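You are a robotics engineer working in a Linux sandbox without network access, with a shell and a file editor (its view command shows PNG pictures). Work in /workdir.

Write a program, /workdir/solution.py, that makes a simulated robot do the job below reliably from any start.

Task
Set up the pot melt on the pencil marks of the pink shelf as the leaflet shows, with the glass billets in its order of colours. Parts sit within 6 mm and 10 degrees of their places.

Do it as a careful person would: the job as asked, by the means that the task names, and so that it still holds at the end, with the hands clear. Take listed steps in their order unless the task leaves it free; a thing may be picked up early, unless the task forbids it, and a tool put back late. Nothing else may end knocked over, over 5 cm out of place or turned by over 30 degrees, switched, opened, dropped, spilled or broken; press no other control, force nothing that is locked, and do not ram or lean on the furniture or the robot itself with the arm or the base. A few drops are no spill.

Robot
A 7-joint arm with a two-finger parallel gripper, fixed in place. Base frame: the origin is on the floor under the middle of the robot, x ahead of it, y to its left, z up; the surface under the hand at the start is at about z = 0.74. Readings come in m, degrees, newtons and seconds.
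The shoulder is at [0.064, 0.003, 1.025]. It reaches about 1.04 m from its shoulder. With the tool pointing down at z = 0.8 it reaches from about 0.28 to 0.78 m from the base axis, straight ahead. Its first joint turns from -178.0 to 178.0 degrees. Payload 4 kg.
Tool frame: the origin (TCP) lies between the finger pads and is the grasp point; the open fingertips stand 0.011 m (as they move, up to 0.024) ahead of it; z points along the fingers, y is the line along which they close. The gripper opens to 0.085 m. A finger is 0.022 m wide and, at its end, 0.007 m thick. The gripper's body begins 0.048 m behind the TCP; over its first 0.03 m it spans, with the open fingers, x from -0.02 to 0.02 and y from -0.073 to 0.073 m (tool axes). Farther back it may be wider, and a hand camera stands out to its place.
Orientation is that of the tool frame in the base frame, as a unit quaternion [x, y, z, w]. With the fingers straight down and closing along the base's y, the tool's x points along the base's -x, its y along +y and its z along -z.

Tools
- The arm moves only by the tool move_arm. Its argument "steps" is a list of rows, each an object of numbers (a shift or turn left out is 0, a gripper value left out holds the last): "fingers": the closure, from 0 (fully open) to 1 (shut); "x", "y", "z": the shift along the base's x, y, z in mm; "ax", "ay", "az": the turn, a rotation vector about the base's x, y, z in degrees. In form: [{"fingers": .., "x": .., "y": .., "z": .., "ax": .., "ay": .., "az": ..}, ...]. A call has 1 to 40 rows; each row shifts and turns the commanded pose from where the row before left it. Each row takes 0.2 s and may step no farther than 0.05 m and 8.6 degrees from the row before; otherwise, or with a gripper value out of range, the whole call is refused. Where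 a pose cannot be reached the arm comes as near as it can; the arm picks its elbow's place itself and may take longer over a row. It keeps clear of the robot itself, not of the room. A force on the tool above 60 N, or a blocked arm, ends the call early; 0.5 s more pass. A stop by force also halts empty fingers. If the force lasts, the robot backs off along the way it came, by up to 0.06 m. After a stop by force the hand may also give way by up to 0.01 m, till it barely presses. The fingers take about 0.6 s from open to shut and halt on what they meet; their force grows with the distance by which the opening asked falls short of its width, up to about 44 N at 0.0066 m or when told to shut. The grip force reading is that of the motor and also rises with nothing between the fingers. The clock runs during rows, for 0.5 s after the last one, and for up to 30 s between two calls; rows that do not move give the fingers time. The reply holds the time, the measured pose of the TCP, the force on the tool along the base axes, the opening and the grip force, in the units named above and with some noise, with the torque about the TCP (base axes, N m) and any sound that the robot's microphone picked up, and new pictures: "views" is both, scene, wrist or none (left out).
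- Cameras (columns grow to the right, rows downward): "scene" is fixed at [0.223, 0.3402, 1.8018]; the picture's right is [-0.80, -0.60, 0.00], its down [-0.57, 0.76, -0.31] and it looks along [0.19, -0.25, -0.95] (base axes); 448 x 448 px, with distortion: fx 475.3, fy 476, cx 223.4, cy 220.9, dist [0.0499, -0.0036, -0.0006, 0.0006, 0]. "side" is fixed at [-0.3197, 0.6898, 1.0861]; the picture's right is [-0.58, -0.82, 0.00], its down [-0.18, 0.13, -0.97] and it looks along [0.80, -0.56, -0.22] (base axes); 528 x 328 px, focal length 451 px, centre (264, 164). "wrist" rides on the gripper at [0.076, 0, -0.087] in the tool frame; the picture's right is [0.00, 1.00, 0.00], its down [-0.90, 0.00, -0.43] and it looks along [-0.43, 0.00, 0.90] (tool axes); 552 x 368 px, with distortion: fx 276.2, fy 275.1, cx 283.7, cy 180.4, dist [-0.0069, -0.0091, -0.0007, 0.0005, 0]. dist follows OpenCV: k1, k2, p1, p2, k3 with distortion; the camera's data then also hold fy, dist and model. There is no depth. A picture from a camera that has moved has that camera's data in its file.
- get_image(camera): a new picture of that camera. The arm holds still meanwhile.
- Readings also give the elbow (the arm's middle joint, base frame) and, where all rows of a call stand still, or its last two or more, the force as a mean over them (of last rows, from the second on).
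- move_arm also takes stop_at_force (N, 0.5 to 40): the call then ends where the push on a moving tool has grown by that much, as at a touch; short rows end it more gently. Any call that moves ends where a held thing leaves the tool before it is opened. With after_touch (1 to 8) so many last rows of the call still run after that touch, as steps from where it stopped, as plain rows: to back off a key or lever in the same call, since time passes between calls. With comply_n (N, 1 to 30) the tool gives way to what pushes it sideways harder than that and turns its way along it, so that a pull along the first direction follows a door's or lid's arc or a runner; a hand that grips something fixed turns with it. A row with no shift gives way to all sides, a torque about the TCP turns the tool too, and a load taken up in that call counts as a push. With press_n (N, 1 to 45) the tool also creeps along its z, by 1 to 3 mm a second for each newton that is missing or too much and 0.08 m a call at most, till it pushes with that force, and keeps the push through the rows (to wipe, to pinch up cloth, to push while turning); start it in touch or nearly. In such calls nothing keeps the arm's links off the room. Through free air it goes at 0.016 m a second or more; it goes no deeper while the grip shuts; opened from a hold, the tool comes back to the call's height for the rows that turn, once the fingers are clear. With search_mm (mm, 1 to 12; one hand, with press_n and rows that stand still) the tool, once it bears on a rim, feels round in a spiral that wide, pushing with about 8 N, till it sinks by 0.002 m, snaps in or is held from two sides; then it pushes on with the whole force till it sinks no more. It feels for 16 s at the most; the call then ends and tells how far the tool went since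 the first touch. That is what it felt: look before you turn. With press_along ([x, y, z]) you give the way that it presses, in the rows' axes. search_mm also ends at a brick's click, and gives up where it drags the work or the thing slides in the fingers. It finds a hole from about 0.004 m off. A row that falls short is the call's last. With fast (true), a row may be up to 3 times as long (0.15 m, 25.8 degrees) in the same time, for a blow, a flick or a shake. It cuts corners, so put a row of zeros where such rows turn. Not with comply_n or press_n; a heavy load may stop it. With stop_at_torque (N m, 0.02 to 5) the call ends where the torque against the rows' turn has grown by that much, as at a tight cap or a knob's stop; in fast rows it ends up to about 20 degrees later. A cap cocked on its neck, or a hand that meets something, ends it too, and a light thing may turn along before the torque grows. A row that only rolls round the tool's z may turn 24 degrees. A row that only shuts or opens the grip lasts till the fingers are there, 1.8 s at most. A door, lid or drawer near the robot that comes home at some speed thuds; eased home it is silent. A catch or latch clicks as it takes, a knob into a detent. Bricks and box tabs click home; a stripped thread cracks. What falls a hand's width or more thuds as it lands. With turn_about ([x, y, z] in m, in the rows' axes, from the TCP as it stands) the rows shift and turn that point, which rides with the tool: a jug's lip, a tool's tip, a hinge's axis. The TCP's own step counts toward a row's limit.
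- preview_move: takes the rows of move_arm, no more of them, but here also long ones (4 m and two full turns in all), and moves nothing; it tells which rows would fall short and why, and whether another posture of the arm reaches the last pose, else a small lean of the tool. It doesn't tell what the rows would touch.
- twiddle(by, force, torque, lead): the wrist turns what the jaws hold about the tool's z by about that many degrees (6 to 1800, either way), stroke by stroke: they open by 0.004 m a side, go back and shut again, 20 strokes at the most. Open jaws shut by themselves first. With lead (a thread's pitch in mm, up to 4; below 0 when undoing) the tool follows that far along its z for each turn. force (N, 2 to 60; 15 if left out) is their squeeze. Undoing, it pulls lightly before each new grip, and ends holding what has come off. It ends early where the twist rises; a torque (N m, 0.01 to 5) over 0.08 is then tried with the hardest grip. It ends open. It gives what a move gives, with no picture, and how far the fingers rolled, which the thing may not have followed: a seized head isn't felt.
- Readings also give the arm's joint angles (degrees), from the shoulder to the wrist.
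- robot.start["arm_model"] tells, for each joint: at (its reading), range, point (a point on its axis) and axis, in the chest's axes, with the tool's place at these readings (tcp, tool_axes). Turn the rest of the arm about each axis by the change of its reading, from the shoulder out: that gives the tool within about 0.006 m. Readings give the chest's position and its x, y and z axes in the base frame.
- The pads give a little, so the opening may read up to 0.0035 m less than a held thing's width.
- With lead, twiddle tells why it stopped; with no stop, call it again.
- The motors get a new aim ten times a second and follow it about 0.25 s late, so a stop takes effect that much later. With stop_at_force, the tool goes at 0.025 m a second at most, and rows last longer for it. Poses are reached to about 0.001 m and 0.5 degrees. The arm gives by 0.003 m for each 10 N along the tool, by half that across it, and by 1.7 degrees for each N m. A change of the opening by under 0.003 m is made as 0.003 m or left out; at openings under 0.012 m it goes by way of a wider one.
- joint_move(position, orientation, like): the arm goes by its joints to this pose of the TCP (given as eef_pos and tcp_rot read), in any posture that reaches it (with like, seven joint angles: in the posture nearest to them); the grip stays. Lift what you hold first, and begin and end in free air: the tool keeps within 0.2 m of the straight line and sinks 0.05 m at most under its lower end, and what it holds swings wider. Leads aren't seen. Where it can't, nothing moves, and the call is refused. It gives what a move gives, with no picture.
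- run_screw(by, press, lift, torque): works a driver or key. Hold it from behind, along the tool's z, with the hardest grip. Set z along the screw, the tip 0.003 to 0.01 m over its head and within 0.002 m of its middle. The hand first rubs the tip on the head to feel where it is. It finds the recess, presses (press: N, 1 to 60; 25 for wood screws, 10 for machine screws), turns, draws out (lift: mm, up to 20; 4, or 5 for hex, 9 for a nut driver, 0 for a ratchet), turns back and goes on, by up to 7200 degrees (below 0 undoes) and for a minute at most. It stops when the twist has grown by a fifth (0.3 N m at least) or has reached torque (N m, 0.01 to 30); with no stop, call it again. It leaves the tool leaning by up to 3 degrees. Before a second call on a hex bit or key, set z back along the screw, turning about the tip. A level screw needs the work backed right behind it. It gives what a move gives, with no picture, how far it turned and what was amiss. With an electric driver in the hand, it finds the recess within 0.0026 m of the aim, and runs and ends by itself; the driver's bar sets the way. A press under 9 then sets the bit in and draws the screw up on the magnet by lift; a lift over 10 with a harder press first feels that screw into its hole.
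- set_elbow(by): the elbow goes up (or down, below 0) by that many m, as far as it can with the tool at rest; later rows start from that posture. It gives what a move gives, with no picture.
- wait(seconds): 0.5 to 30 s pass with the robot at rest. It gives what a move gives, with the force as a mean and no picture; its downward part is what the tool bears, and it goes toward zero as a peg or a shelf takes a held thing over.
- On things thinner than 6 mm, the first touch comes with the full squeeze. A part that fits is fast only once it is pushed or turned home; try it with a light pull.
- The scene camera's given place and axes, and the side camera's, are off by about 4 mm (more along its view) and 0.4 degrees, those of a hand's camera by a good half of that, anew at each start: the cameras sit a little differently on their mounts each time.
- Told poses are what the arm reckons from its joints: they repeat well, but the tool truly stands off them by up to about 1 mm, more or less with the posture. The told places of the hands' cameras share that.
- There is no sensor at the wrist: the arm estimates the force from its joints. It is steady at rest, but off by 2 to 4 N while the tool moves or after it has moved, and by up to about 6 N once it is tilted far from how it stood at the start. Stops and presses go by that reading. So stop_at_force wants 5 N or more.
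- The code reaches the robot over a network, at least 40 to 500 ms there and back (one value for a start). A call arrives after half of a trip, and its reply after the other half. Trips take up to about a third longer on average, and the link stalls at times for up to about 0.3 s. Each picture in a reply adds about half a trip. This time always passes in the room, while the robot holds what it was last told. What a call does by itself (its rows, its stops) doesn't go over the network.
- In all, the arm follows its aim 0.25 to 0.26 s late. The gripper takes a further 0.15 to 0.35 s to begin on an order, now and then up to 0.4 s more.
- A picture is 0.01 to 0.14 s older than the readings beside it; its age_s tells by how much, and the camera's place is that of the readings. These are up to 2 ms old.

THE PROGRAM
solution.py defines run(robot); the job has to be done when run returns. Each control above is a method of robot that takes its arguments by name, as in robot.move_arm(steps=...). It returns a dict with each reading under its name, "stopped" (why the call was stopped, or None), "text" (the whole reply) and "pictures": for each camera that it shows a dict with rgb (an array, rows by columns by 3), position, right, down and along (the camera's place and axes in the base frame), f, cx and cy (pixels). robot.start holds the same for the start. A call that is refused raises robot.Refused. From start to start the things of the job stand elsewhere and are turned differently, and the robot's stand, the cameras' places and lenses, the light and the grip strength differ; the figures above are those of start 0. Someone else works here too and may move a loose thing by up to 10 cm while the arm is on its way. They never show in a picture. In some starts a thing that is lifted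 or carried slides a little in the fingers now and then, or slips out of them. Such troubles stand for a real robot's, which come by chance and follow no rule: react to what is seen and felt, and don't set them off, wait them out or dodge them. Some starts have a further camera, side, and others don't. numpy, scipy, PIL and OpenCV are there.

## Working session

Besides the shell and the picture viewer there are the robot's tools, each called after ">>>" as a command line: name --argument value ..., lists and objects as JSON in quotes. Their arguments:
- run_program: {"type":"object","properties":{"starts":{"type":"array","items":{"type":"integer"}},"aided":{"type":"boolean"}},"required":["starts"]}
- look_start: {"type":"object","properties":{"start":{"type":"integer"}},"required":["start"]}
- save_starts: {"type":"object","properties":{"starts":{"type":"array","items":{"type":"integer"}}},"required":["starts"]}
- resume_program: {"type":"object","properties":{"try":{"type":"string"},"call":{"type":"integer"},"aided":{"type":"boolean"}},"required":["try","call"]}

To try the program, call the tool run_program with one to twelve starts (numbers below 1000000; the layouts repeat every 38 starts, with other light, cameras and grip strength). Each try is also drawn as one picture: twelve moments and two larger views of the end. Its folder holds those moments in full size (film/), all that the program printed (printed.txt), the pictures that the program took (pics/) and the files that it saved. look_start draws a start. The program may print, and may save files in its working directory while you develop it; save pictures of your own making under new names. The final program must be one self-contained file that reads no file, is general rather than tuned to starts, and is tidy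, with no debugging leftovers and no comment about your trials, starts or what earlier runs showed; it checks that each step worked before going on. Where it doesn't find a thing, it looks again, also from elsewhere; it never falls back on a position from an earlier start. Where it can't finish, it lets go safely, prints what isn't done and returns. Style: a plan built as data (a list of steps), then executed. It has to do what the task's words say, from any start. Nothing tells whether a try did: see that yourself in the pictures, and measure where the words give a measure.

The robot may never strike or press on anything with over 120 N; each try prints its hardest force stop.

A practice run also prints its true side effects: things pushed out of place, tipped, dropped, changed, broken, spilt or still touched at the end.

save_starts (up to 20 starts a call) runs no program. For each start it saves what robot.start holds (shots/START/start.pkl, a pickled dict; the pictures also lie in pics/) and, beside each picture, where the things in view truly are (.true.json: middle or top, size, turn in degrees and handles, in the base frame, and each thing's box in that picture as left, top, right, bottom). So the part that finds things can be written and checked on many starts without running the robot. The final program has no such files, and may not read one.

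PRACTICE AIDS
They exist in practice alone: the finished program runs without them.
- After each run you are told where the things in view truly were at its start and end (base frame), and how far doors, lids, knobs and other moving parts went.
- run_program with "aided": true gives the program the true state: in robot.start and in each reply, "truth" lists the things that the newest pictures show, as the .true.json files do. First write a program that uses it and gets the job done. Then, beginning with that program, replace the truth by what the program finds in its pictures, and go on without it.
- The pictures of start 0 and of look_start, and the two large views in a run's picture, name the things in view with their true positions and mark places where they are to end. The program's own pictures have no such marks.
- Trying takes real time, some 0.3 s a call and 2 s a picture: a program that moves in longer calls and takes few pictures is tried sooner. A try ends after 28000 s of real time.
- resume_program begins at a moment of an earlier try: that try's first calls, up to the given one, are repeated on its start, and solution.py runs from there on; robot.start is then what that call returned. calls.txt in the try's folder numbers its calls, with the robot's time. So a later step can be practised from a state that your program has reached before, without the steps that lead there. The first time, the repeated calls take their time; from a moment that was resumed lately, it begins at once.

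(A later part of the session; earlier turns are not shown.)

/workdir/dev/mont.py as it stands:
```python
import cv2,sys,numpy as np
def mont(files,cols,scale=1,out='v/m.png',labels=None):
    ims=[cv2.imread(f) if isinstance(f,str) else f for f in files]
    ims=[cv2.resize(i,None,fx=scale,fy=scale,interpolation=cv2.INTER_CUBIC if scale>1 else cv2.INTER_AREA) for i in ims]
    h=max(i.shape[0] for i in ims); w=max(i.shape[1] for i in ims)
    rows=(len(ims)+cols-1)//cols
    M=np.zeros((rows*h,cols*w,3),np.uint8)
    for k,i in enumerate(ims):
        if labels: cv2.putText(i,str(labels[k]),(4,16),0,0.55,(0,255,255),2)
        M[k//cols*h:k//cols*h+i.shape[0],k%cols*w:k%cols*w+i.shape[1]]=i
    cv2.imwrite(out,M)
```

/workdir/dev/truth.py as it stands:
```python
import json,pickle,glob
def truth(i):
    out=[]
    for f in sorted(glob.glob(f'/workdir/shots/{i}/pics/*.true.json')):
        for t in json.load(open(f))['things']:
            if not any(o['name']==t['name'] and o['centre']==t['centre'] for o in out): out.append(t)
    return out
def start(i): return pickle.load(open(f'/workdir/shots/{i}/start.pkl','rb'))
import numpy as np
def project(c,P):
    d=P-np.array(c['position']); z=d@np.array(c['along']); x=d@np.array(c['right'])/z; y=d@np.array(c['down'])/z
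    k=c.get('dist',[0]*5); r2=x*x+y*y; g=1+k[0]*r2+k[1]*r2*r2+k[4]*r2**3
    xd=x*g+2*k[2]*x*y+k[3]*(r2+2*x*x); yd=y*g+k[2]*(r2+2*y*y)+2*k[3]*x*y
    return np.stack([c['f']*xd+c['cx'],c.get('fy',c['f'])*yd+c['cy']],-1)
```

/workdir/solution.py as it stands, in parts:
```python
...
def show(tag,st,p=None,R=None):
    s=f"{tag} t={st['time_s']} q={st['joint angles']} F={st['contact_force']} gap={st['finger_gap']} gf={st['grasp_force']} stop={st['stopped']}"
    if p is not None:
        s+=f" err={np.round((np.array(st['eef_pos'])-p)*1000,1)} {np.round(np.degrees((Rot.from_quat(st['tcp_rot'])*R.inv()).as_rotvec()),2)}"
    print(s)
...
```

```bash
cd /workdir; python3 - <<'E'
import sys,glob; sys.path.insert(0,'dev')
from mont import *
from truth import *
import pickle,json
from scipy.spatial.transform import Rotation as Rot
d='runs/005_start0/'
P=pickle.load(open(d+'fing.pkl','rb'))
ims=[np.clip(255*(P[f]['pictures']['wrist']['rgb'][...,::-1]/255.)**0.6,0,255).astype(np.uint8) for f in (0,0.4,0.6,0.8,0.9,1.0)]
mont(ims,3,1,'v/m1.png')
st=P[0];c=st['pictures']['wrist'];R=Rot.from_quat(st['tcp_rot']).as_matrix()
print(c['position'],c['right'],R.T@(c['position']-st['eef_pos']),R.T@c['right'],R.T@c['down'],R.T@c['along'])
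for i in (0,1,2,3):
    st=start(i);c=st['pictures']['wrist'];R=Rot.from_quat(st['tcp_rot']).as_matrix()
    print(np.round(R.T@(c['position']-st['eef_pos']),4),np.round(R.T@c['along'],4),np.round(R.T@c['right'],4))
ims=[]
for f,yaw in (('063',-35),('066',55)):
    c=json.load(open(d+f'pics/{f}_side.json')); im=cv2.imread(d+f'pics/{f}_side.png')
    a=np.radians(yaw if f=='063' else yaw-90)
    u,v=np.meshgrid(np.arange(-0.14,0.14,0.0005),np.arange(0.25,-0.04,-0.0005))
    Pw=np.stack([0.18+u*np.cos(a+np.pi/2),0.33+u*np.sin(a+np.pi/2),0.93+v],-1)
    uv=project(c,Pw).astype(np.float32)
    o=cv2.remap(im,uv[...,0],uv[...,1],cv2.INTER_CUBIC); o=(255*(o/255.)**0.6).astype(np.uint8)
    for k in range(0,560,40): cv2.line(o,(k,0),(k,580),(0,255,0) if k==280 else (0,120,0),1)
    for k in range(20,580,40): cv2.line(o,(0,k),(560,k),(0,255,0) if k==500 else (0,120,0),1)
    ims.append(o)
mont(ims,2,1,'v/m2.png')
E
```

```text
[0.5385 0.0981 0.9361] [ 7.e-04 -1.e+00 -1.e-03] [ 0.07584739  0.         -0.08669731] [6.95994416e-04 1.00000000e+00 1.00279199e-03] [-0.90167798  0.0011     -0.43231016] [-4.32310156e-01 -6.00000000e-04  9.01677980e-01]
[ 0.0757 -0.0002 -0.0866] [-4.290e-01  7.000e-04  9.033e-01] [-3.e-04  1.e+00 -8.e-04]
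[ 0.0758  0.0001 -0.0867] [-0.4294  0.      0.9032] [-6.e-04  1.e+00 -2.e-04]
[ 0.0753  0.     -0.0865] [-0.431  -0.0013  0.9023] [-8.0e-04  1.0e+00  1.1e-03]
[ 0.0755 -0.0001 -0.0866] [-4.298e-01 -8.000e-04  9.030e-01] [-7.e-04  1.e+00  4.e-04]
```

View /workdir/v/m1.png

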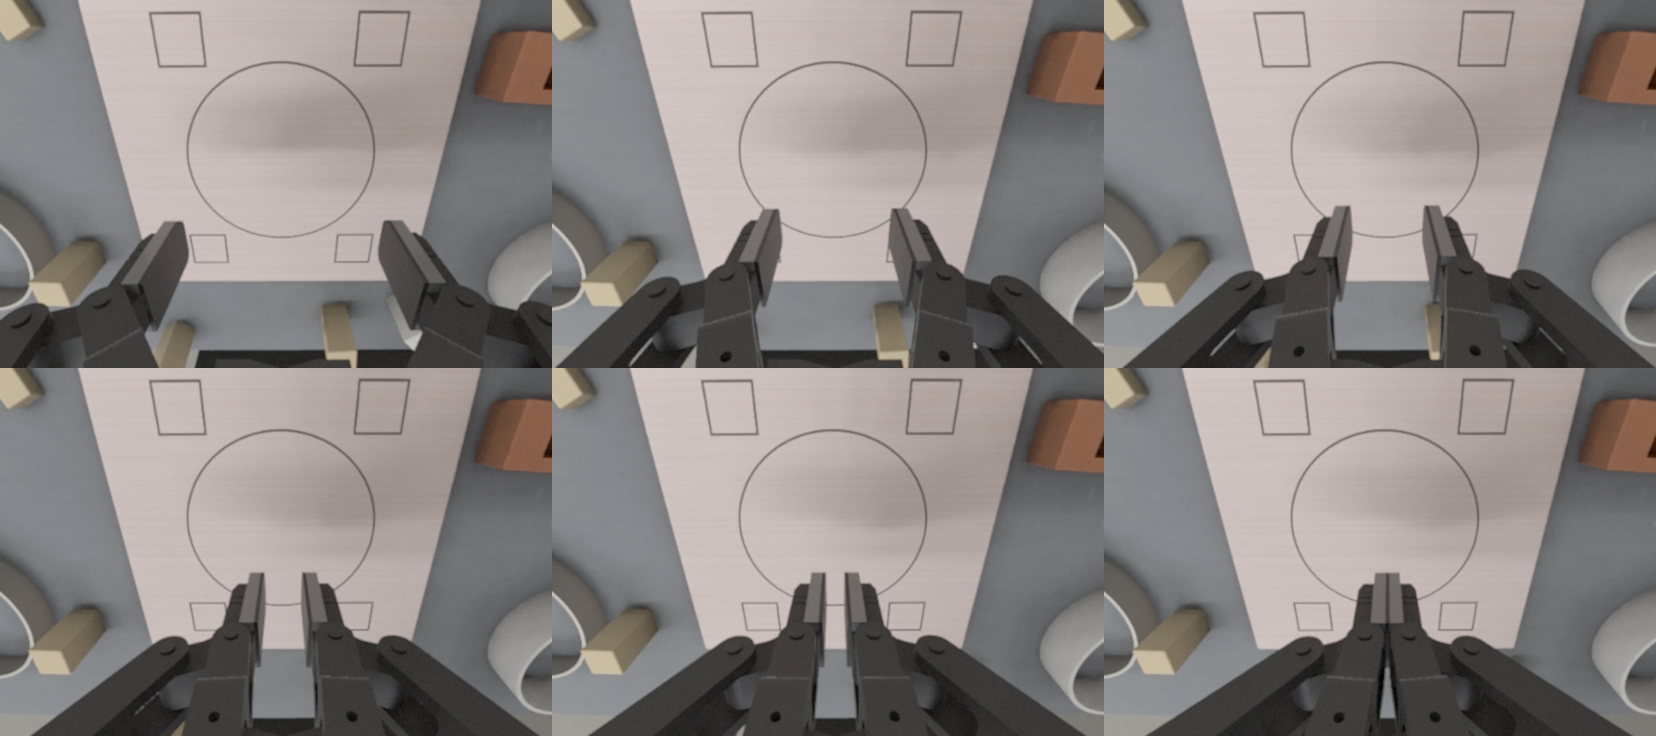

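View /workdir/v/m2.png

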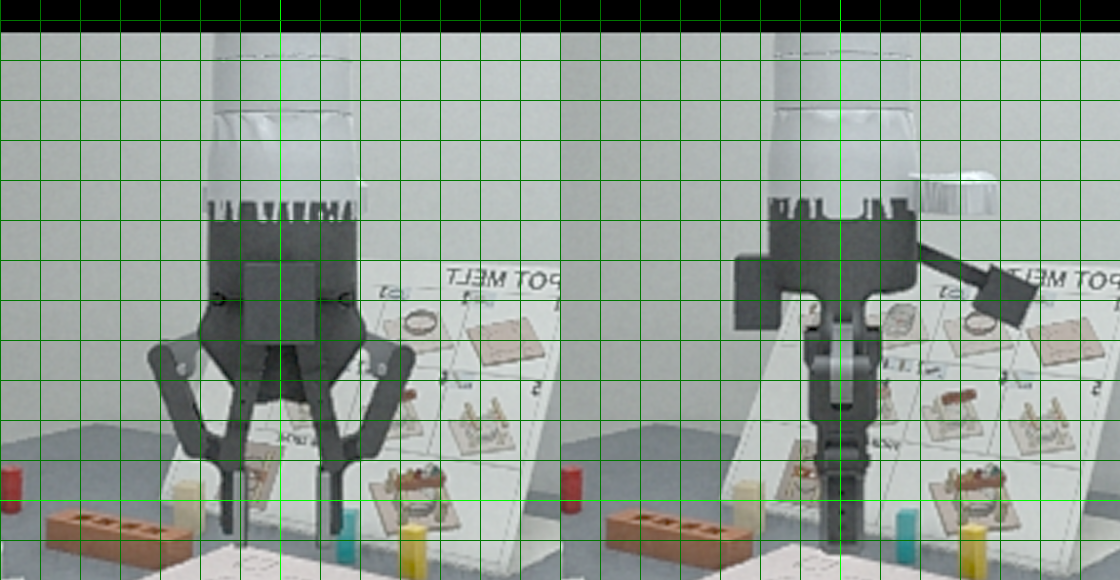

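```bash
cd /workdir; mkdir -p src; cat > src/a_model.py <<'E'
"""Set up a pot melt on the pencil marks of the pink shelf, as its leaflet shows.

The parts are found by fitting their known shapes to pictures from the wrist camera.
The job is a list of steps (build_plan); Job.execute works through it, and looks at
each part again after it has been set down. Lengths are in m, angles in radians.
"""
import itertools
from dataclasses import dataclass
from functools import lru_cache

import cv2
import numpy as np
from scipy.optimize import linear_sum_assignment
from scipy.spatial import Delaunay
from scipy.spatial.transform import Rotation

TABLE_Z = 0.74
UP = np.array([0.0, 0.0, 1.0])
DEG = np.pi / 180


class Setback(Exception):
    """An action did not work out; the job looks again and retries."""


# ---------------------------------------------------------------- the parts and the plan

@dataclass(frozen=True)
class Shape:
    name: str
    size: tuple
    colour: str
    count: int = 1
    grip_depth: float = 0.0   # how far below its top the fingertips go
    wall: float = 0.0         # wall thickness of a ring; 0 for a box
    wells: tuple = ()         # places of the square wells along its x

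    @property
    def half(self):
        return np.array(self.size) / 2


WELL_WIDTH, WELL_DEPTH = 0.022, 0.024
MARK_RADIUS, MARK_WIDTH = 0.066, 0.029
MARKS = [(x, y) for y in (-0.078, 0.078) for x in (-0.060, 0.060)]
LEAFLET_LEAN = 35 * DEG

SHELF = Shape("shelf", (0.230, 0.230, 0.014), "pink")
LEAFLET = Shape("leaflet", (0.420, 0.320, 0.003), "white")
RING = Shape("steel ring", (0.130, 0.130, 0.025), "steel", 1, 0.020, wall=0.003)
LINER = Shape("fibre liner", (0.122, 0.122, 0.038), "white", 1, 0.0105, wall=0.004)
PROP = Shape("prop", (0.025, 0.025, 0.050), "tan", 4, 0.028)
BAR = Shape("bridge bar", (0.020, 0.185, 0.012), "tan", 2, 0.010)
CRUCIBLE = Shape("crucible", (0.148, 0.038, 0.030), "clay", 1, 0.023,
                 wells=(-0.042, -0.014, 0.014, 0.042))
BILLETS = {colour: Shape(colour + " billet", (0.018, 0.018, 0.048), colour, 1, 0.019)
           for colour in ("red", "teal", "white", "yellow")}
PARTS = [CRUCIBLE, BAR, LINER, RING, PROP, *BILLETS.values()]


@dataclass(eq=False)
class Thing:
    shape: Shape
    pose: np.ndarray


@dataclass(eq=False)
class Step:
    label: str
    shape: Shape
    place: tuple              # middle of its underside, from the middle of the shelf's top
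    socket: "Step" = None     # the step whose part it goes into
    part: Thing = None        # the thing that has been set there


def build_plan(colours):
    """The leaflet's steps; colours are the billets' from left to right."""
    ring = Step("ring on the circle", RING, (0, 0, 0))
    plan = [ring, Step("liner in the ring", LINER, (0, 0, 0), ring)]
    plan += [Step(f"prop on square {n}", PROP, (x, y, 0)) for n, (x, y) in enumerate(MARKS, 1)]
    level = PROP.size[2]
    plan += [Step(f"bar {n} on its props", BAR, (x, 0, level))
             for n, (x, _) in enumerate(MARKS[:2], 1)]
    level += BAR.size[2]
    crucible = Step("crucible across the bars", CRUCIBLE, (0, 0, level))
    level += CRUCIBLE.size[2] - WELL_DEPTH
    wells = list(zip(colours, CRUCIBLE.wells))
    return plan + [crucible] + [
        Step(f"{colour} billet in its well", BILLETS[colour], (x, 0, level), crucible)
        for colour, x in reversed(wells)]


# ---------------------------------------------------------------- geometry

def turn(vector):
    return Rotation.from_rotvec(vector).as_matrix()


def turn_vector(matrix):
    return Rotation.from_matrix(matrix[:3, :3]).as_rotvec()


def frame(position=(0, 0, 0), axes=np.eye(3)):
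    pose = np.eye(4)
    pose[:3, :3], pose[:3, 3] = axes, position
    return pose


def moved(pose, shift):
    return frame(pose[:3, 3] + shift, pose[:3, :3])


def apply(pose, points):
    return points @ pose[:3, :3].T + pose[:3, 3]


def local(pose, points):
    return (points - pose[:3, 3]) @ pose[:3, :3]


def unit(vectors):
    return vectors / np.maximum(np.linalg.norm(vectors, axis=-1, keepdims=True), 1e-12)


def wrap(angle):
    return (angle + np.pi) % (2 * np.pi) - np.pi


def apart(a, b):
    """Distance and angle between two poses."""
    cosine = (np.trace(a[:3, :3].T @ b[:3, :3]) - 1) / 2
    return np.linalg.norm(a[:3, 3] - b[:3, 3]), np.arccos(np.clip(cosine, -1, 1))


@lru_cache(None)
def symmetries(shape):
    """The turns that leave a shape looking the same."""
    if shape.wall:
        return [frame(axes=turn(UP * a * DEG) @ flip) for a in range(0, 360, 10)
                for flip in (np.eye(3), np.diag([1.0, -1.0, -1.0]))]
    turns = np.rint(Rotation.create_group("O").as_matrix())
    return [frame(axes=r) for r in turns
            if np.allclose(np.abs(r) @ shape.half, shape.half) and (r[2, 2] > 0 or not shape.wells)]


def misfit(shape, pose, goal):
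    """Distance and angle between two poses of a shape, but for its symmetries."""
    return min((apart(pose @ s, goal) for s in symmetries(shape)), key=lambda m: m[1])


def half_height(shape, pose):
    if shape.wall:
        return shape.half[0] * np.hypot(*pose[2, :2]) + shape.half[2] * abs(pose[2, 2])
    return np.abs(pose[2, :3]) @ shape.half


def box_distance(excess):
    return np.linalg.norm(np.maximum(excess, 0), axis=-1) + np.minimum(excess.max(axis=-1), 0)


def distance(thing, points):
    """Signed distance of points from a thing's surface."""
    shape, p = thing.shape, local(thing.pose, points)
    if shape is LEAFLET:   # with the stand behind the board
        return box_distance(np.abs(p + (0, 0, 0.1)) - shape.half - (0, 0, 0.1))
    if shape.wall:
        radial = np.abs(np.hypot(p[..., 0], p[..., 1]) - shape.half[0] + shape.wall / 2)
        return box_distance(np.stack([radial - shape.wall / 2, np.abs(p[..., 2]) - shape.half[2]], -1))
    result = box_distance(np.abs(p) - shape.half)
    for x in shape.wells:
        well = np.abs(p - (x, 0, shape.half[2])) - (WELL_WIDTH / 2, WELL_WIDTH / 2, WELL_DEPTH)
        result = np.maximum(result, -box_distance(well))
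    return result


def clearance(points, things, limit=0.05):
    """The least distance from the points to any of the things, up to the limit."""
    low, high = points.min(axis=0), points.max(axis=0)
    for thing in things:
        centre = thing.pose[:3, 3]
        extent = np.abs(thing.pose[:3, :3]) @ thing.shape.half + limit
        if thing.shape is LEAFLET:
            extent = extent + (0.15, 0.15, 0)
        if np.all(centre + extent > low) and np.all(centre - extent < high):
            near = points[np.all(np.abs(points - centre) < extent, axis=1)]
            if len(near):
                limit = min(limit, distance(thing, near).min())
                if limit <= 0:
                    break
    return limit


def box_surface(low, high, spacing):
    ticks = [np.linspace(a, b, int(np.ceil((b - a) / spacing)) + 1) for a, b in zip(low, high)]
    points = np.stack(np.meshgrid(*ticks), -1).reshape(-1, 3)
    return points[np.any(np.isclose(points, low) | np.isclose(points, high), axis=1)]


def circle(count):
    angles = np.arange(count) * 2 * np.pi / count
    return np.stack([np.cos(angles), np.sin(angles), np.zeros(count)], -1)


@lru_cache(None)
def surface(shape):
    if shape.wall:
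        return np.concatenate([circle(48) * shape.half[0] + UP * z * shape.half[2] for z in (-1, 0, 1)])
    return box_surface(-shape.half, shape.half, 0.01)


# ---------------------------------------------------------------- the hand

FULL_GAP = 0.085
PAD_HALF_WIDTH = 0.011


def tip_reach(gap):
    """How far the fingertips stand ahead of the TCP; they swing on links."""
    return np.sqrt(0.0567 ** 2 - (gap / 2 - 0.0052) ** 2) - 0.0326


def finger_boxes(gap):
    """Pads, finger backs and links as boxes (low, high corner) in the tool frame."""
    y, z = gap / 2, tip_reach(gap)
    one = [((-PAD_HALF_WIDTH, y, z - 0.038), (PAD_HALF_WIDTH, y + 0.007, z)),
           ((-0.009, y + 0.007, z - 0.040), (0.009, y + 0.0135, z - 0.005)),
           ((-0.014, y + 0.001, z - 0.058), (0.014, y + 0.022, z - 0.038)),
           ((-0.012, y + 0.020, z - 0.062), (0.012, y + 0.036, z - 0.042)),
           ((-0.020, min(y, 0.012), -0.048), (0.020, max(y + 0.030, 0.056), z - 0.056))]
    return one + [((lo[0], -hi[1], lo[2]), (hi[0], -lo[1], hi[2])) for lo, hi in one]


HAND_BOXES = [((-0.020, -0.073, -0.100), (0.020, 0.073, -0.048)),    # body with the knuckles
              ((-0.054, -0.020, -0.124), (-0.020, 0.020, -0.084)),   # plug
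              ((0.040, -0.046, -0.165), (0.100, 0.046, -0.084)),     # camera
              ((-0.044, -0.044, -0.355), (0.044, 0.044, -0.100))]    # wrist


@lru_cache(None)
def hand_points(gap):
    return np.concatenate([box_surface(lo, hi, 0.007) for lo, hi in finger_boxes(gap)]
                          + [box_surface(lo, hi, 0.02) for lo, hi in HAND_BOXES])


E
cat > src/c_arm.py <<'E'
# ---------------------------------------------------------------- the arm

TOOL_DOWN = np.diag([1.0, -1.0, -1.0])


class Arm:
    """Moves the tool to poses, and knows which of them the elbow-up posture reaches."""

    def __init__(self, robot):
        self.robot, self.reading = robot, robot.start
        model = robot.start["arm_model"]
        points = np.array(model["point"])
        self.shoulder = np.r_[points[0, :2], points[1, 2]] + robot.start["chest position"]
        self.upper = np.linalg.norm(points[3] - points[1])
        self.fore = np.linalg.norm(points[5] - points[3])
        self.hand = np.linalg.norm(model["tcp"] - points[5])

    @property
    def pose(self):
        return frame(self.reading["eef_pos"], Rotation.from_quat(self.reading["tcp_rot"]).as_matrix())

    @property
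    def gap(self):
        return self.reading["finger_gap"]

    def joints(self, pose):
        """Joint angles (2, 4, 5, 6 and 7) for a tool pose, or None out of reach."""
        offset = pose[:3, 3] - self.hand * pose[:3, 2] - self.shoulder
        length, a, b = np.linalg.norm(offset), self.upper, self.fore
        if not a - b < length < a + b:
            return None
        outward = unit(offset * (1, 1, 0))
        lift = np.arccos(offset[2] / length) - np.arccos((a * a + length ** 2 - b * b) / (2 * a * length))
        elbow = np.arccos((length ** 2 - a * a - b * b) / (2 * a * b))
        forearm = outward * np.sin(lift + elbow) + UP * np.cos(lift + elbow)
        below = outward * np.cos(lift + elbow) - UP * np.sin(lift + elbow)
        x, y, z = pose[:3, :3].T
        return np.array([lift, elbow, np.arctan2(z @ np.cross(UP, outward), z @ below),
                         np.arccos(np.clip(z @ forearm, -1, 1)), np.arctan2(forearm @ y, forearm @ x)])

    def strain(self, pose):
        """0 for an easy pose, 1 at the end of what the joints should be asked for."""
        joints = self.joints(pose)
        if joints is None:
            return np.inf
        _, elbow, swivel, bend, roll = joints / DEG
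        return max(0.0, (35 - elbow) / 21, (elbow - 130) / 11, (abs(swivel) - 60) / 30,
                   (25 - bend) / 13, (bend - 98) / 14, (abs(roll) - 100) / 55)

    def within_reach(self, pose):
        """The pose, shifted toward or away from the shoulder if the elbow needs that."""
        offset = pose[:3, 3] - self.hand * pose[:3, 2] - self.shoulder
        spans = [np.sqrt(max(self.upper ** 2 + self.fore ** 2 - offset[2] ** 2
                             + 2 * self.upper * self.fore * np.cos(elbow * DEG), 0)) for elbow in (139, 17)]
        radius = np.hypot(*offset[:2])
        return moved(pose, unit(offset * (1, 1, 0)) * (np.clip(radius, *spans) - radius))

    def polar(self, pose):
        """A pose as bearing, radius, height, lean (outward, sideways) and roll."""
        offset = pose[:3, 3] - self.shoulder
        bearing = np.arctan2(offset[1], offset[0])
        axes = turn(-UP * bearing) @ pose[:3, :3]
        lean = unit(axes[:2, 2]) * np.arccos(np.clip(-axes[2, 2], -1, 1))
        x = turn((-lean[1], lean[0], 0)) @ axes[:, 0]
        return np.array([bearing, np.hypot(*offset[:2]), pose[2, 3], *lean, np.arctan2(x[1], x[0])])

    def from_polar(self, bearing, radius, height, outward=0.0, sideways=0.0, roll=0.0):
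        about = turn(UP * bearing)
        return frame(self.shoulder * (1, 1, 0) + about @ (radius, 0, height),
                     about @ turn((sideways, -outward, 0)) @ turn(UP * roll) @ TOOL_DOWN)

    def route(self, goal, height, radius):
        """Poses that rise to a height, swing round inside a radius and come down at the goal."""
        ends = [self.polar(self.pose), self.polar(goal)]
        raised = [np.r_[e[:2], max(e[2], height), e[3:]] for e in ends]
        inside = [np.r_[e[0], min(e[1], radius), e[2:]] for e in raised]
        corners = [ends[0], raised[0], inside[0], inside[1], raised[1], ends[1]]
        poses = []
        for a, b in zip(corners, corners[1:]):
            change = np.abs(b - a) / (0.04 / max(a[1], b[1]), 0.04, 0.04, 0.13, 0.13, 0.13)
            count = int(np.ceil(np.linalg.norm(change) - 1e-6))
            poses += [self.within_reach(self.from_polar(*(a + (b - a) * (k + 1) / count))) for k in range(count)]
        return poses[:-1] + [goal]

    def rows(self, poses, stride):
        rows, last = [], self.pose
        for pose in poses:
            shift, angles = pose[:3, 3] - last[:3, 3], turn_vector(pose @ last.T) / DEG
            count = int(np.ceil(max(np.linalg.norm(shift) / stride, np.linalg.norm(angles) / 8.4, 1e-6)))
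            values = np.r_[shift * 1000, angles] / count
            rows += [dict(zip(("x", "y", "z", "ax", "ay", "az"), map(float, values)))] * count
            last = pose
        return rows

    def send(self, rows, **options):
        """Run the rows; False if they were stopped."""
        for first in range(0, len(rows), 40):
            self.reading = self.robot.move_arm(steps=rows[first:first + 40], **options)
            if self.reading["stopped"]:
                return False
        return True

    def can_follow(self, poses):
        rows = self.rows(poses[(len(poses) - 1) % 3::3], 1.0)
        return True

    def follow(self, poses, gap=None):
        rows = self.rows(poses, 0.049)
        if gap is not None:
            rows[0] = dict(rows[0], fingers=1 - gap / FULL_GAP)
        if not self.send(rows + [{}]):
            raise Setback("the move was stopped: " + self.reading["stopped"])
        off, angle = apart(self.pose, poses[-1])
        if off > 0.008 or angle > 3 * DEG:
            raise Setback("the arm fell short of its goal")

    def settle(self, goal):
        """Go straight to a pose nearby, and take out what is left over."""
        for _ in range(3):
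            off, angle = apart(self.pose, goal)
            if off < 0.0005 and angle < 0.35 * DEG:
                break
            self.follow([goal])

    def feel(self, goal, stride, force=6):
        """Go straight to a pose, but stop at a touch; True if nothing was touched."""
        return self.send(self.rows([goal], stride), stop_at_force=force)

    def grip(self, gap):
        self.send([{"fingers": float(np.clip(1 - gap / FULL_GAP, 0, 1))}])

    def unwind(self, pose):
        """Take the elbow-up posture, high above the table."""
        lift, elbow, _, bend, _ = self.joints(pose) / DEG
        like = [-self.polar(pose)[0] / DEG, lift, 0, elbow, 0, bend, 0]
        like[0] = -like[0]
        self.reading = self.robot.joint_move(
            position=pose[:3, 3].tolist(), like=[float(q) for q in like],
            orientation=Rotation.from_matrix(pose[:3, :3]).as_quat().tolist())

    def picture(self, camera="wrist"):
        return self.robot.get_image(camera=camera)["pictures"][camera]


# ---------------------------------------------------------------- choosing grips

@dataclass
class Grip:
    tool: np.ndarray          # the tool's pose at the part
    width: float              # of the part between the pads
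    gap: float                # the opening on the way down
    cost: float
    hold: np.ndarray          # the part's pose in the tool frame once the pads have squared it


def grip_sites(thing):
    """Places to pinch: (point, closing direction, width, cost)."""
    shape, pose = thing.shape, thing.pose
    if shape.wall:
        for direction in circle(24) @ pose[:3, :3].T:
            point = pose[:3, 3] + direction * (shape.half[0] - shape.wall / 2)
            yield point, direction, shape.wall, 0.0
        return
    length = int(np.argmax(shape.size))
    spare = shape.half[length] - 0.012
    offsets = [0.0] if abs(pose[2, length]) > 0.7 else spare * np.array([0, 0.25, -0.25, 0.5, -0.5, 0.8, -0.8])
    for axis in range(3):
        if axis != length and abs(pose[2, axis]) < 0.72:
            for offset in offsets:
                yield pose[:3, 3] + pose[:3, length] * offset, pose[:3, axis], shape.size[axis], abs(offset) * 60


def grips(thing, pitches):
    """Ways to take a thing, leaning about the closing line (pitch) or a little across it (roll)."""
    shape = thing.shape
    height = half_height(shape, thing.pose)
    rolls = (0,) if shape.wall else (0, 5, -5, 10, -10)
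    for point, across, width, cost in grip_sites(thing):
        down = unit(across * across[2] - UP)
        rise = np.min(shape.half / np.maximum(np.abs(down @ thing.pose[:3, :3]), 1e-6))
        depth = min(shape.grip_depth, 2 * min(rise, height) - 0.002)
        middle = point - down * (rise - depth / 2)
        for sign, pitch, roll in itertools.product((1, -1), pitches, rolls):
            z = turn(across * pitch * DEG) @ down
            square = np.stack([np.cross(sign * across, z), sign * across, z], 1)
            position = middle + z * (depth / 2 - tip_reach(width))
            corner = depth / 2 * np.cos(pitch * DEG) + PAD_HALF_WIDTH * abs(np.sin(pitch * DEG))
            position -= down * max(corner - depth / 2, 0)
            lean = turn(np.cross(across, down) * roll * DEG)
            lift = UP * (width / 2 + 0.012) * abs(np.sin(roll * DEG)) * (depth > 2 * height - 0.005)
            tool = frame(middle + lean @ (position - middle) + lift, lean @ square)
            hold = np.linalg.inv(frame(position + lift, square)) @ thing.pose
            yield Grip(tool, width, 0.0, cost + abs(pitch) / 12 + abs(roll) / 2, hold)


E
cat > src/d_aided.py <<'E'
import pickle
NAMES={'marked melt shelf':SHELF,'steel melt ring':RING,'fibre liner':LINER,'square shelf prop':PROP,'bridge bar':BAR,'four-well crucible':CRUCIBLE,'pot melt leaflet':LEAFLET,**{c+' glass billet':s for c,s in BILLETS.items()}}
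def true_things(truth):
    out=[]
    for t in truth:
        if t['name'] not in NAMES: continue
        s=NAMES[t['name']]; R=turn(UP*t['yaw']*DEG)
        if s is LEAFLET: R=R@turn((np.pi/2-LEAFLET_LEAN,0,0))
        th=Thing(s,frame(t['centre'],R)); th.tilt=t['tilt']; out.append(th)
    return out

class Job:
    def __init__(self,robot):
        self.robot=robot; self.arm=Arm(robot); self.things=[]; self.held=None; self.log=[]
        self.sync(robot.start['truth'])
    def sync(self,truth):
        new=true_things(truth)
        for s in set(t.shape for t in new):
            a=[t for t in self.things if t.shape is s]; b=[t for t in new if t.shape is s]
            used=set()
            if a:
                C=np.array([[apart(x.pose,y.pose)[0] for y in b] for x in a])
                for i,j in zip(*linear_sum_assignment(C)):
                    if C[i,j]>0.004 and a[i] is not self.held: print('  MOVED',s.name,a[i].pose[:3,3].round(3),b[j].pose[:3,3].round(3),'tilt',b[j].tilt,'t',self.arm.reading['time_s'])
                    if a[i] is not self.held:
                        a[i].pose=min((b[j].pose@q for q in (symmetries(s) if s not in (LEAFLET,SHELF) else [np.eye(4)])),key=lambda p:apart(p,a[i].pose)[1]); a[i].tilt=b[j].tilt
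                    else: self.held_true=b[j]
                    used.add(j)
            self.things+=[t for j,t in enumerate(b) if j not in used]
    def look(self,tag,camera='wrist'):
        r=self.robot.get_image(camera=camera)
        self.sync(r['truth'])
        self.log.append(dict(tag=tag,camera=camera,pic=r['pictures'][camera],truth=r['truth'],tool=self.arm.pose,gap=self.arm.gap,held=self.held.shape.name if self.held else None,t=self.arm.reading['time_s']))
    def others(self,*but): return [t for t in self.things if t not in but]
    def travel(self,goal,gap=None):
        pts=hand_points(round(max(self.arm.gap,gap or 0),2))
        if self.held: pts=np.r_[pts,apply(self.hold,surface(self.held.shape))]
        obst=self.others(self.held)
        need=min(0.015,clearance(apply(self.arm.pose,pts),obst)-0.001,clearance(apply(goal,pts),obst)-0.001)
        for height in (0.0,0.87,0.9,0.93,0.96,1.0,1.08):
            for radius in (1,0.55,0.42):
                poses=self.arm.route(goal,height,radius)
                if all(clearance(apply(p,pts),obst)>need for p in poses):
                    print('   travel',height,radius,len(poses),round(max(self.arm.strain(p) for p in poses),2),end=' ')
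                    self.arm.follow(poses,gap); print(self.arm.reading['joint angles'],np.round(self.arm.joints(goal)/DEG)); return
        raise Setback('no route')
    def room(self,tool,gap,obst):
        pts=apply(tool,hand_points(round(gap,3)))
        if pts[:,2].min()<TABLE_Z+0.001: return -1
        return clearance(np.r_[pts,pts[::3]+UP*0.03],obst,0.012)
    def choose(self,thing,goals):
        obst=self.others(thing); best=None
        pit=(0,) if thing.shape.wall else (0,5,-5,10,-10,15,-15,20,-20,25,-25,30,-30,35,-35,40,-40)
        for g in sorted(grips(thing,pit),key=lambda g:g.cost):
            if best and g.cost>=best[0]: break
            s=max(self.arm.strain(g.tool),self.arm.strain(self.arm.within_reach(moved(g.tool,UP*0.05))))
            if s>1: continue
            opts=[]
            for margin in (0.018,0.012,0.008,0.005):
                r=self.room(g.tool,g.width+margin,obst)
                opts.append((min(r,margin/2),margin))
                if r>=margin/2: break
            r,margin=max(opts)
            if r<0.002: continue
            g.gap=g.width+margin
            cost=g.cost+2*s+max(0,0.007-r)*600
            inv=np.linalg.inv(g.hold)
            for goal in goals:
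                tool=goal@inv
                if tool[2,2]>-0.4: continue
                s2=max(self.arm.strain(tool),self.arm.strain(moved(tool,UP*0.06)))
                if s2>1 or (best and cost+2*s2>=best[0]): continue
                r2=self.room(tool,g.width+0.008,obst)
                if r2<0.001: continue
                c=cost+2*s2+max(0,0.005-r2)*800
                if not best or c<best[0]: best=(c,g,goal,r,r2)
        return best
    def target(self,step):
        if step.socket:
            base=step.socket.part.pose
            base=min((base@s for s in symmetries(step.socket.shape)),key=lambda p:apart(p,self.shelf.pose)[1])
            off=np.array(step.place)-step.socket.place+UP*(step.shape.half[2]-step.socket.shape.half[2])
            return base@frame(off)
        return self.shelf.pose@frame(np.array(step.place)+UP*(SHELF.half[2]+step.shape.half[2]))
    def do(self,step,plan):
        arm=self.arm
        used=[s.part for s in plan if s is not step]
        thing=min((t for t in self.things if t.shape is step.shape and t not in used),key=lambda t:np.hypot(*t.pose[:2,3]))
        if thing.tilt>10: raise RuntimeError('tilted')
        goals=lambda:[self.target(step)@s for s in symmetries(step.shape)]
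        best=self.choose(thing,goals())
        if not best: raise RuntimeError('no grip')
        c,g,goal,r,r2=best
        print(step.label,'t',arm.reading['time_s'],'cost',round(c,2),'room',round(r,4),round(r2,4),'gap',g.gap,np.round(arm.polar(g.tool)[3:]/DEG))
        before=thing.pose.copy()
        self.travel(arm.within_reach(moved(g.tool,-g.tool[:3,2]*0.12)),g.gap)
        self.look('far '+step.shape.name)
        if apart(before,thing.pose)[0]>0.003: raise Setback('moved')
        arm.follow([arm.within_reach(moved(g.tool,UP*(step.shape.grip_depth+0.02)))])
        arm.settle(moved(g.tool,UP*(step.shape.grip_depth+0.008)))
        self.look('near '+step.shape.name)
        if apart(before,thing.pose)[0]>0.003: raise Setback('moved')
        if not arm.feel(g.tool,0.005): raise Setback('touch')
        arm.grip(0); 
        print('   grip',arm.gap,arm.reading['grasp_force'],arm.reading['contact_force'],((arm.pose-g.tool)[:3,3]*1000).round(1))
        self.look('shut '+step.shape.name)
        self.held=thing; self.hold=np.linalg.inv(arm.pose)@thing.pose
        if not step.shape.wall: self.hold=frame(self.hold[:3,3]*(1,0,1),g.hold[:3,:3])
        def report(tag):
            h=local(arm.pose,self.held_true.pose[:3,3])
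            print('   ',tag,'inhand',((h-self.hold[:3,3])*1000).round(1),'tilt',self.held_true.tilt,'gap',arm.gap,arm.reading['contact_force'])
            if self.held_true.tilt<3 and np.linalg.norm(h-self.hold[:3,3])<0.02: self.hold[:3,3]=h
        arm.follow([arm.within_reach(moved(arm.pose,UP*0.02)),arm.within_reach(moved(arm.pose,UP*0.065))])
        tool=lambda:goal@np.linalg.inv(self.hold)
        entry=0.0 if not step.socket else (WELL_DEPTH if step.socket.shape.wells else RING.size[2])
        self.travel(moved(tool(),UP*(entry+0.035)))
        self.look('hover '+step.shape.name); report('hover')
        arm.settle(moved(tool(),UP*(entry+0.005)))
        self.look('low '+step.shape.name); report('low')
        arm.settle(moved(tool(),UP*(entry+0.004)))
        free=arm.feel(moved(tool(),-UP*0.004),0.002)
        print('   down free',free,((arm.pose-tool())[:3,3]*1000).round(1),arm.reading['contact_force'])
        arm.grip(g.width+0.008)
        thing.pose=arm.pose@self.hold; self.held=None
        arm.follow([moved(arm.pose,UP*0.03),arm.within_reach(moved(arm.pose,UP*0.1))])
        self.look('after '+step.shape.name)
        d,a=misfit(step.shape,thing.pose,self.target(step))
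        print('   result',((thing.pose-self.target(step))[:3,3]*1000).round(1),round(a/DEG,1),thing.tilt)
        if d>0.005: raise Setback('off')
        step.part=thing
    def execute(self):
        arm=self.arm
        b=arm.polar(arm.pose)
        arm.follow([arm.from_polar(b[0],0.42,1.1,0,0,b[5])])
        arm.unwind(arm.from_polar(b[0],0.42,1.1))
        self.look('scene','scene')
        self.shelf=[t for t in self.things if t.shape is SHELF][0]
        b=arm.polar(self.shelf.pose)
        for db in (-50,-25,0,25,50):
            arm.follow(arm.route(arm.from_polar(b[0]+db*DEG,0.5,1.13,0,0,(90 if db<=0 else 90)*DEG),0,1)); self.look('survey')
        for db in (40,0,-40):
            arm.follow(arm.route(arm.from_polar(b[0]+db*DEG,0.6,1.12,20*DEG,0,0),0,1)); self.look('survey2')
        for roll,z in ((-100,0.93),(0,0.90),(100,0.93)):
            self.travel(arm.within_reach(arm.from_polar(b[0],b[1],z,0,0,roll*DEG))); self.look('cal')
        L=[t for t in self.things if t.shape is LEAFLET]
        if L:
            spot=apply(L[0].pose,np.array([0.10,-0.11,0])); p=arm.polar(frame(spot))
            for roll in (135,):
                tool=arm.from_polar(p[0],p[1],spot[2],25*DEG,0,roll*DEG); tool=moved(tool,-tool[:3,2]*0.13)
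                self.travel(arm.within_reach(tool)); self.look('leaflet')
        plan=build_plan(['teal','white','red','yellow'])
        for step in plan:
            for attempt in range(3):
                try:
                    self.do(step,plan); break
                except Setback as e:
                    print('SETBACK',e,arm.reading['text'].replace('\n',' | '))
                    self.held=None
                    arm.grip(min(arm.gap+0.015,0.085))
                    arm.follow([arm.within_reach(moved(arm.pose,UP*0.12))]); self.look('setback'); self.look('setback','scene')
        self.travel(arm.within_reach(arm.from_polar(b[0],b[1],1.0))); self.look('end')

def run(robot):
    job=Job(robot)
    try: job.execute()
    except Exception:
        import traceback; traceback.print_exc(file=__import__('sys').stdout)
    finally:
        pickle.dump(job.log,open('log.pkl','wb')); print('end'+'\n'*1+' '*1500)
E
cat src/a_model.py src/c_arm.py src/d_aided.py > solution.py; python3 -c "
import solution as s, pickle, numpy as np, time
class R: start=pickle.load(open('shots/0/start.pkl','rb'))
a=s.Arm(R); print(a.shoulder,a.upper,a.fore,a.hand, len(s.hand_points(0.03)))
p=a.from_polar(0.3,0.5,0.9,0.2,0.1,1.0); print(a.polar(p),a.joints(p)/s.DEG,p.round(2))
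print([s.tip_reach(g) for g in (0,0.034,0.085)])
"
```

```text
[0.0599 0.     1.0248] 0.4208535493494144 0.3143581556123525 0.3095004038769578 1380
[0.3 0.5 0.9 0.2 0.1 1. ] [ 27.48145902 101.17635597   9.96003022  40.69313734  68.25419548] [[ 0.25  0.95  0.16  0.54]
 [ 0.95 -0.28  0.15  0.15]
 [ 0.19  0.11 -0.98  0.9 ]
 [ 0.    0.    0.    1.  ]]
[np.float64(0.023861048520196652), np.float64(0.022858543074985305), np.float64(0.010103629822299655)]
```

>>> run_program --starts '[0]' --aided true

```text
start 0: the program ran to its end; ended at 13 s after 4 calls; force stops 0; side effects: none; picture: runs/006_start0/film.png
truly, at the start (base frame, m): marked melt shelf middle [0.465, 0.1, 0.747], turned -90.0 degrees; steel melt ring middle [0.387, 0.371, 0.752], turned -89.0 degrees; fibre liner middle [0.349, -0.159, 0.759], turned -24.0 degrees; square shelf prop middle [0.266, 0.209, 0.765], turned -136.0 degrees; square shelf prop middle [0.373, 0.274, 0.765], turned -2.0 degrees; square shelf prop middle [0.293, 0.048, 0.765], turned -175.0 degrees; square shelf prop middle [0.619, -0.101, 0.765], turned -108.0 degrees; bridge bar middle [0.633, 0.295, 0.746], turned -66.0 degrees; bridge bar middle [0.472, 0.485, 0.746], turned -93.0 degrees; four-well crucible middle [0.524, -0.108, 0.755], turned -93.0 degrees; teal glass billet middle [0.631, 0.078, 0.764], turned -19.0 degrees; white glass billet middle [0.313, -0.016, 0.764], turned 132.0 degrees; red glass billet middle [0.569, -0.303, 0.764], turned 98.0 degrees; yellow glass billet middle [0.617, 0.155, 0.764], turned -174.0 degrees; pot melt leaflet middle [0.774, 0.013, 0.873], turned -87.0 degrees
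truly, at the end (base frame, m): marked melt shelf middle [0.465, 0.1, 0.747], turned -90.0 degrees; steel melt ring middle [0.387, 0.371, 0.752], turned -89.0 degrees; fibre liner middle [0.349, -0.159, 0.759], turned -24.0 degrees; square shelf prop middle [0.266, 0.209, 0.765], turned -136.0 degrees; square shelf prop middle [0.373, 0.274, 0.765], turned -2.0 degrees; square shelf prop middle [0.293, 0.048, 0.765], turned -175.0 degrees; square shelf prop middle [0.619, -0.101, 0.765], turned -108.0 degrees; bridge bar middle [0.633, 0.295, 0.746], turned -66.0 degrees; bridge bar middle [0.472, 0.485, 0.746], turned -93.0 degrees; four-well crucible middle [0.524, -0.108, 0.755], turned -93.0 degrees; teal glass billet middle [0.631, 0.078, 0.764], turned -19.0 degrees; white glass billet middle [0.313, -0.016, 0.764], turned 132.0 degrees; red glass billet middle [0.569, -0.303, 0.764], turned 98.0 degrees; yellow glass billet middle [0.617, 0.155, 0.764], turned -174.0 degrees
Traceback (most recent call last):
  File "solution.py", line 604, in run
    try: job.execute()
         ~~~~~~~~~~~^^
  File "solution.py", line 579, in execute
    arm.follow(arm.route(arm.from_polar(b[0]+db*DEG,0.5,1.13,0,0,(90 if db<=0 else 90)*DEG),0,1)); self.look('survey')
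    ~~~~~~~~~~^^^^^^^^^^^^^^^^^^^^^^^^^^^^^^^^^^^^^^^^^^^^^^^^^^^^^^^^^^^^^^^^^^^^^^^^^^^^^^^^^^^
  File "solution.py", line 359, in follow
    raise Setback("the arm fell short of its goal")
<run_path>.Setback: the arm fell short of its goal
end
```

```bash
cd /workdir; d=$(ls -d runs/* | tail -1); echo $d; cut -c1-220 $d/printed.txt
```

```text
runs/006_start0
Traceback (most recent call last):
  File "solution.py", line 604, in run
    try: job.execute()
         ~~~~~~~~~~~^^
  File "solution.py", line 579, in execute
    arm.follow(arm.route(arm.from_polar(b[0]+db*DEG,0.5,1.13,0,0,(90 if db<=0 else 90)*DEG),0,1)); self.look('survey')
    ~~~~~~~~~~^^^^^^^^^^^^^^^^^^^^^^^^^^^^^^^^^^^^^^^^^^^^^^^^^^^^^^^^^^^^^^^^^^^^^^^^^^^^^^^^^^^
  File "solution.py", line 359, in follow
    raise Setback("the arm fell short of its goal")
<run_path>.Setback: the arm fell short of its goal
end
                                                                                                                                                                                                                            
```

```bash
cd /workdir; python3 - <<'E'
s=open('src/c_arm.py').read()
s=s.replace("turn_vector(pose @ last.T) / DEG","turn_vector(pose @ np.linalg.inv(last)) / DEG")
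s=s.replace("""        like = [-self.polar(pose)[0] / DEG, lift, 0, elbow, 0, bend, 0]
        like[0] = -like[0]
""","""        like = [self.polar(pose)[0] / DEG, lift, 0, elbow, 0, bend, 0]
""")
open('src/c_arm.py','w').write(s)
E
cat src/a_model.py src/c_arm.py src/d_aided.py > solution.py
```

```text
(no output)
```

>>> run_program --starts '[0]' --aided true

```text
start 0: the program ran to its end; ended at 376 s after 315 calls; force stops 0; side effects: none; picture: runs/007_start0/film.png
truly, at the start (base frame, m): marked melt shelf middle [0.465, 0.1, 0.747], turned -90.0 degrees; steel melt ring middle [0.387, 0.371, 0.752], turned -89.0 degrees; fibre liner middle [0.349, -0.159, 0.759], turned -24.0 degrees; square shelf prop middle [0.266, 0.209, 0.765], turned -136.0 degrees; square shelf prop middle [0.373, 0.274, 0.765], turned -2.0 degrees; square shelf prop middle [0.293, 0.048, 0.765], turned -175.0 degrees; square shelf prop middle [0.619, -0.101, 0.765], turned -108.0 degrees; bridge bar middle [0.633, 0.295, 0.746], turned -66.0 degrees; bridge bar middle [0.472, 0.485, 0.746], turned -93.0 degrees; four-well crucible middle [0.524, -0.108, 0.755], turned -93.0 degrees; teal glass billet middle [0.631, 0.078, 0.764], turned -19.0 degrees; white glass billet middle [0.313, -0.016, 0.764], turned 132.0 degrees; red glass billet middle [0.569, -0.303, 0.764], turned 98.0 degrees; yellow glass billet middle [0.617, 0.155, 0.764], turned -174.0 degrees; pot melt leaflet middle [0.774, 0.013, 0.873], turned -87.0 degrees
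truly, at the end (base frame, m): marked melt shelf middle [0.465, 0.1, 0.747], turned -90.0 degrees; steel melt ring middle [0.465, 0.101, 0.766], turned -90.0 degrees; fibre liner middle [0.465, 0.101, 0.773], turned -89.0 degrees; square shelf prop middle [0.386, 0.039, 0.779], turned -90.0 degrees; square shelf prop middle [0.543, 0.159, 0.779], turned -90.0 degrees; square shelf prop middle [0.388, 0.16, 0.779], turned -90.0 degrees; square shelf prop middle [0.543, 0.04, 0.779], turned -90.0 degrees; bridge bar middle [0.465, 0.04, 0.81], turned -90.0 degrees; bridge bar middle [0.465, 0.161, 0.81], turned -90.0 degrees; four-well crucible middle [0.466, 0.1, 0.831], turned 90.0 degrees; teal glass billet middle [0.466, 0.143, 0.847], turned 0.0 degrees; white glass billet middle [0.465, 0.114, 0.847], turned 0.0 degrees; red glass billet middle [0.466, 0.086, 0.847], turned -180.0 degrees; yellow glass billet middle [0.466, 0.058, 0.847], turned 90.0 degrees; pot melt leaflet middle [0.774, 0.013, 0.873], turned -87.0 degrees
  -9.  59.  26.]
   grip 0.018 43.9 [0.1, 0.4, 3.3] [-0.3  0.6 -0.1]
   travel 0.96 1 26 0.0 [8.5, 20.7, 5.9, 105.0, -20.6, 55.0, -80.9] [ 21. 104.  18.  55. -84.]
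    hover inhand [ 0.7  0.  -0.5] tilt 0 gap 0.018 [-0.9, 1.1, 0.8]
    low inhand [ 0.  -0.3  0.6] tilt 1 gap 0.018 [-0.3, 0.0, 1.5]
   down free False [-0.1 -0.1  0.7] [-2.0, 0.7, 1.3]
   result [-1.  0.  1.] 0.0 0
teal billet in its well t 346.6 cost 0.0 room 0.009 0.0054 gap 0.036 [ 0.  0. 63.]
   travel 0.0 1 24 0.0 [-3.4, 44.4, -22.1, 68.3, 16.0, 70.2, 53.0] [42. 69.  0. 69. 63.]
   grip 0.018 43.6 [0.7, -0.2, 2.7] [ 0.5 -0.3 -0.2]
   travel 0.9 1 7 0.0 [-2.8, 26.5, -31.3, 98.7, 15.7, 59.1, 56.0] [23. 99.  0. 58. 71.]
    hover inhand [ 0.5 -0.6 -0.1] tilt 0 gap 0.018 [-0.1, 0.4, -0.3]
    low inhand [-0.3  0.2  0.1] tilt 0 gap 0.018 [0.4, -0.9, 1.1]
   down free False [-0.   0.5  0.9] [0.2, 0.3, 3.1]
   result [0. 1. 1.] 0.0 0
   travel 0.0 1 10 0.0 [2.6, 18.1, -14.8, 94.1, 4.9, 68.3, -5.0] [17. 95.  0. 68.  0.]
end
```

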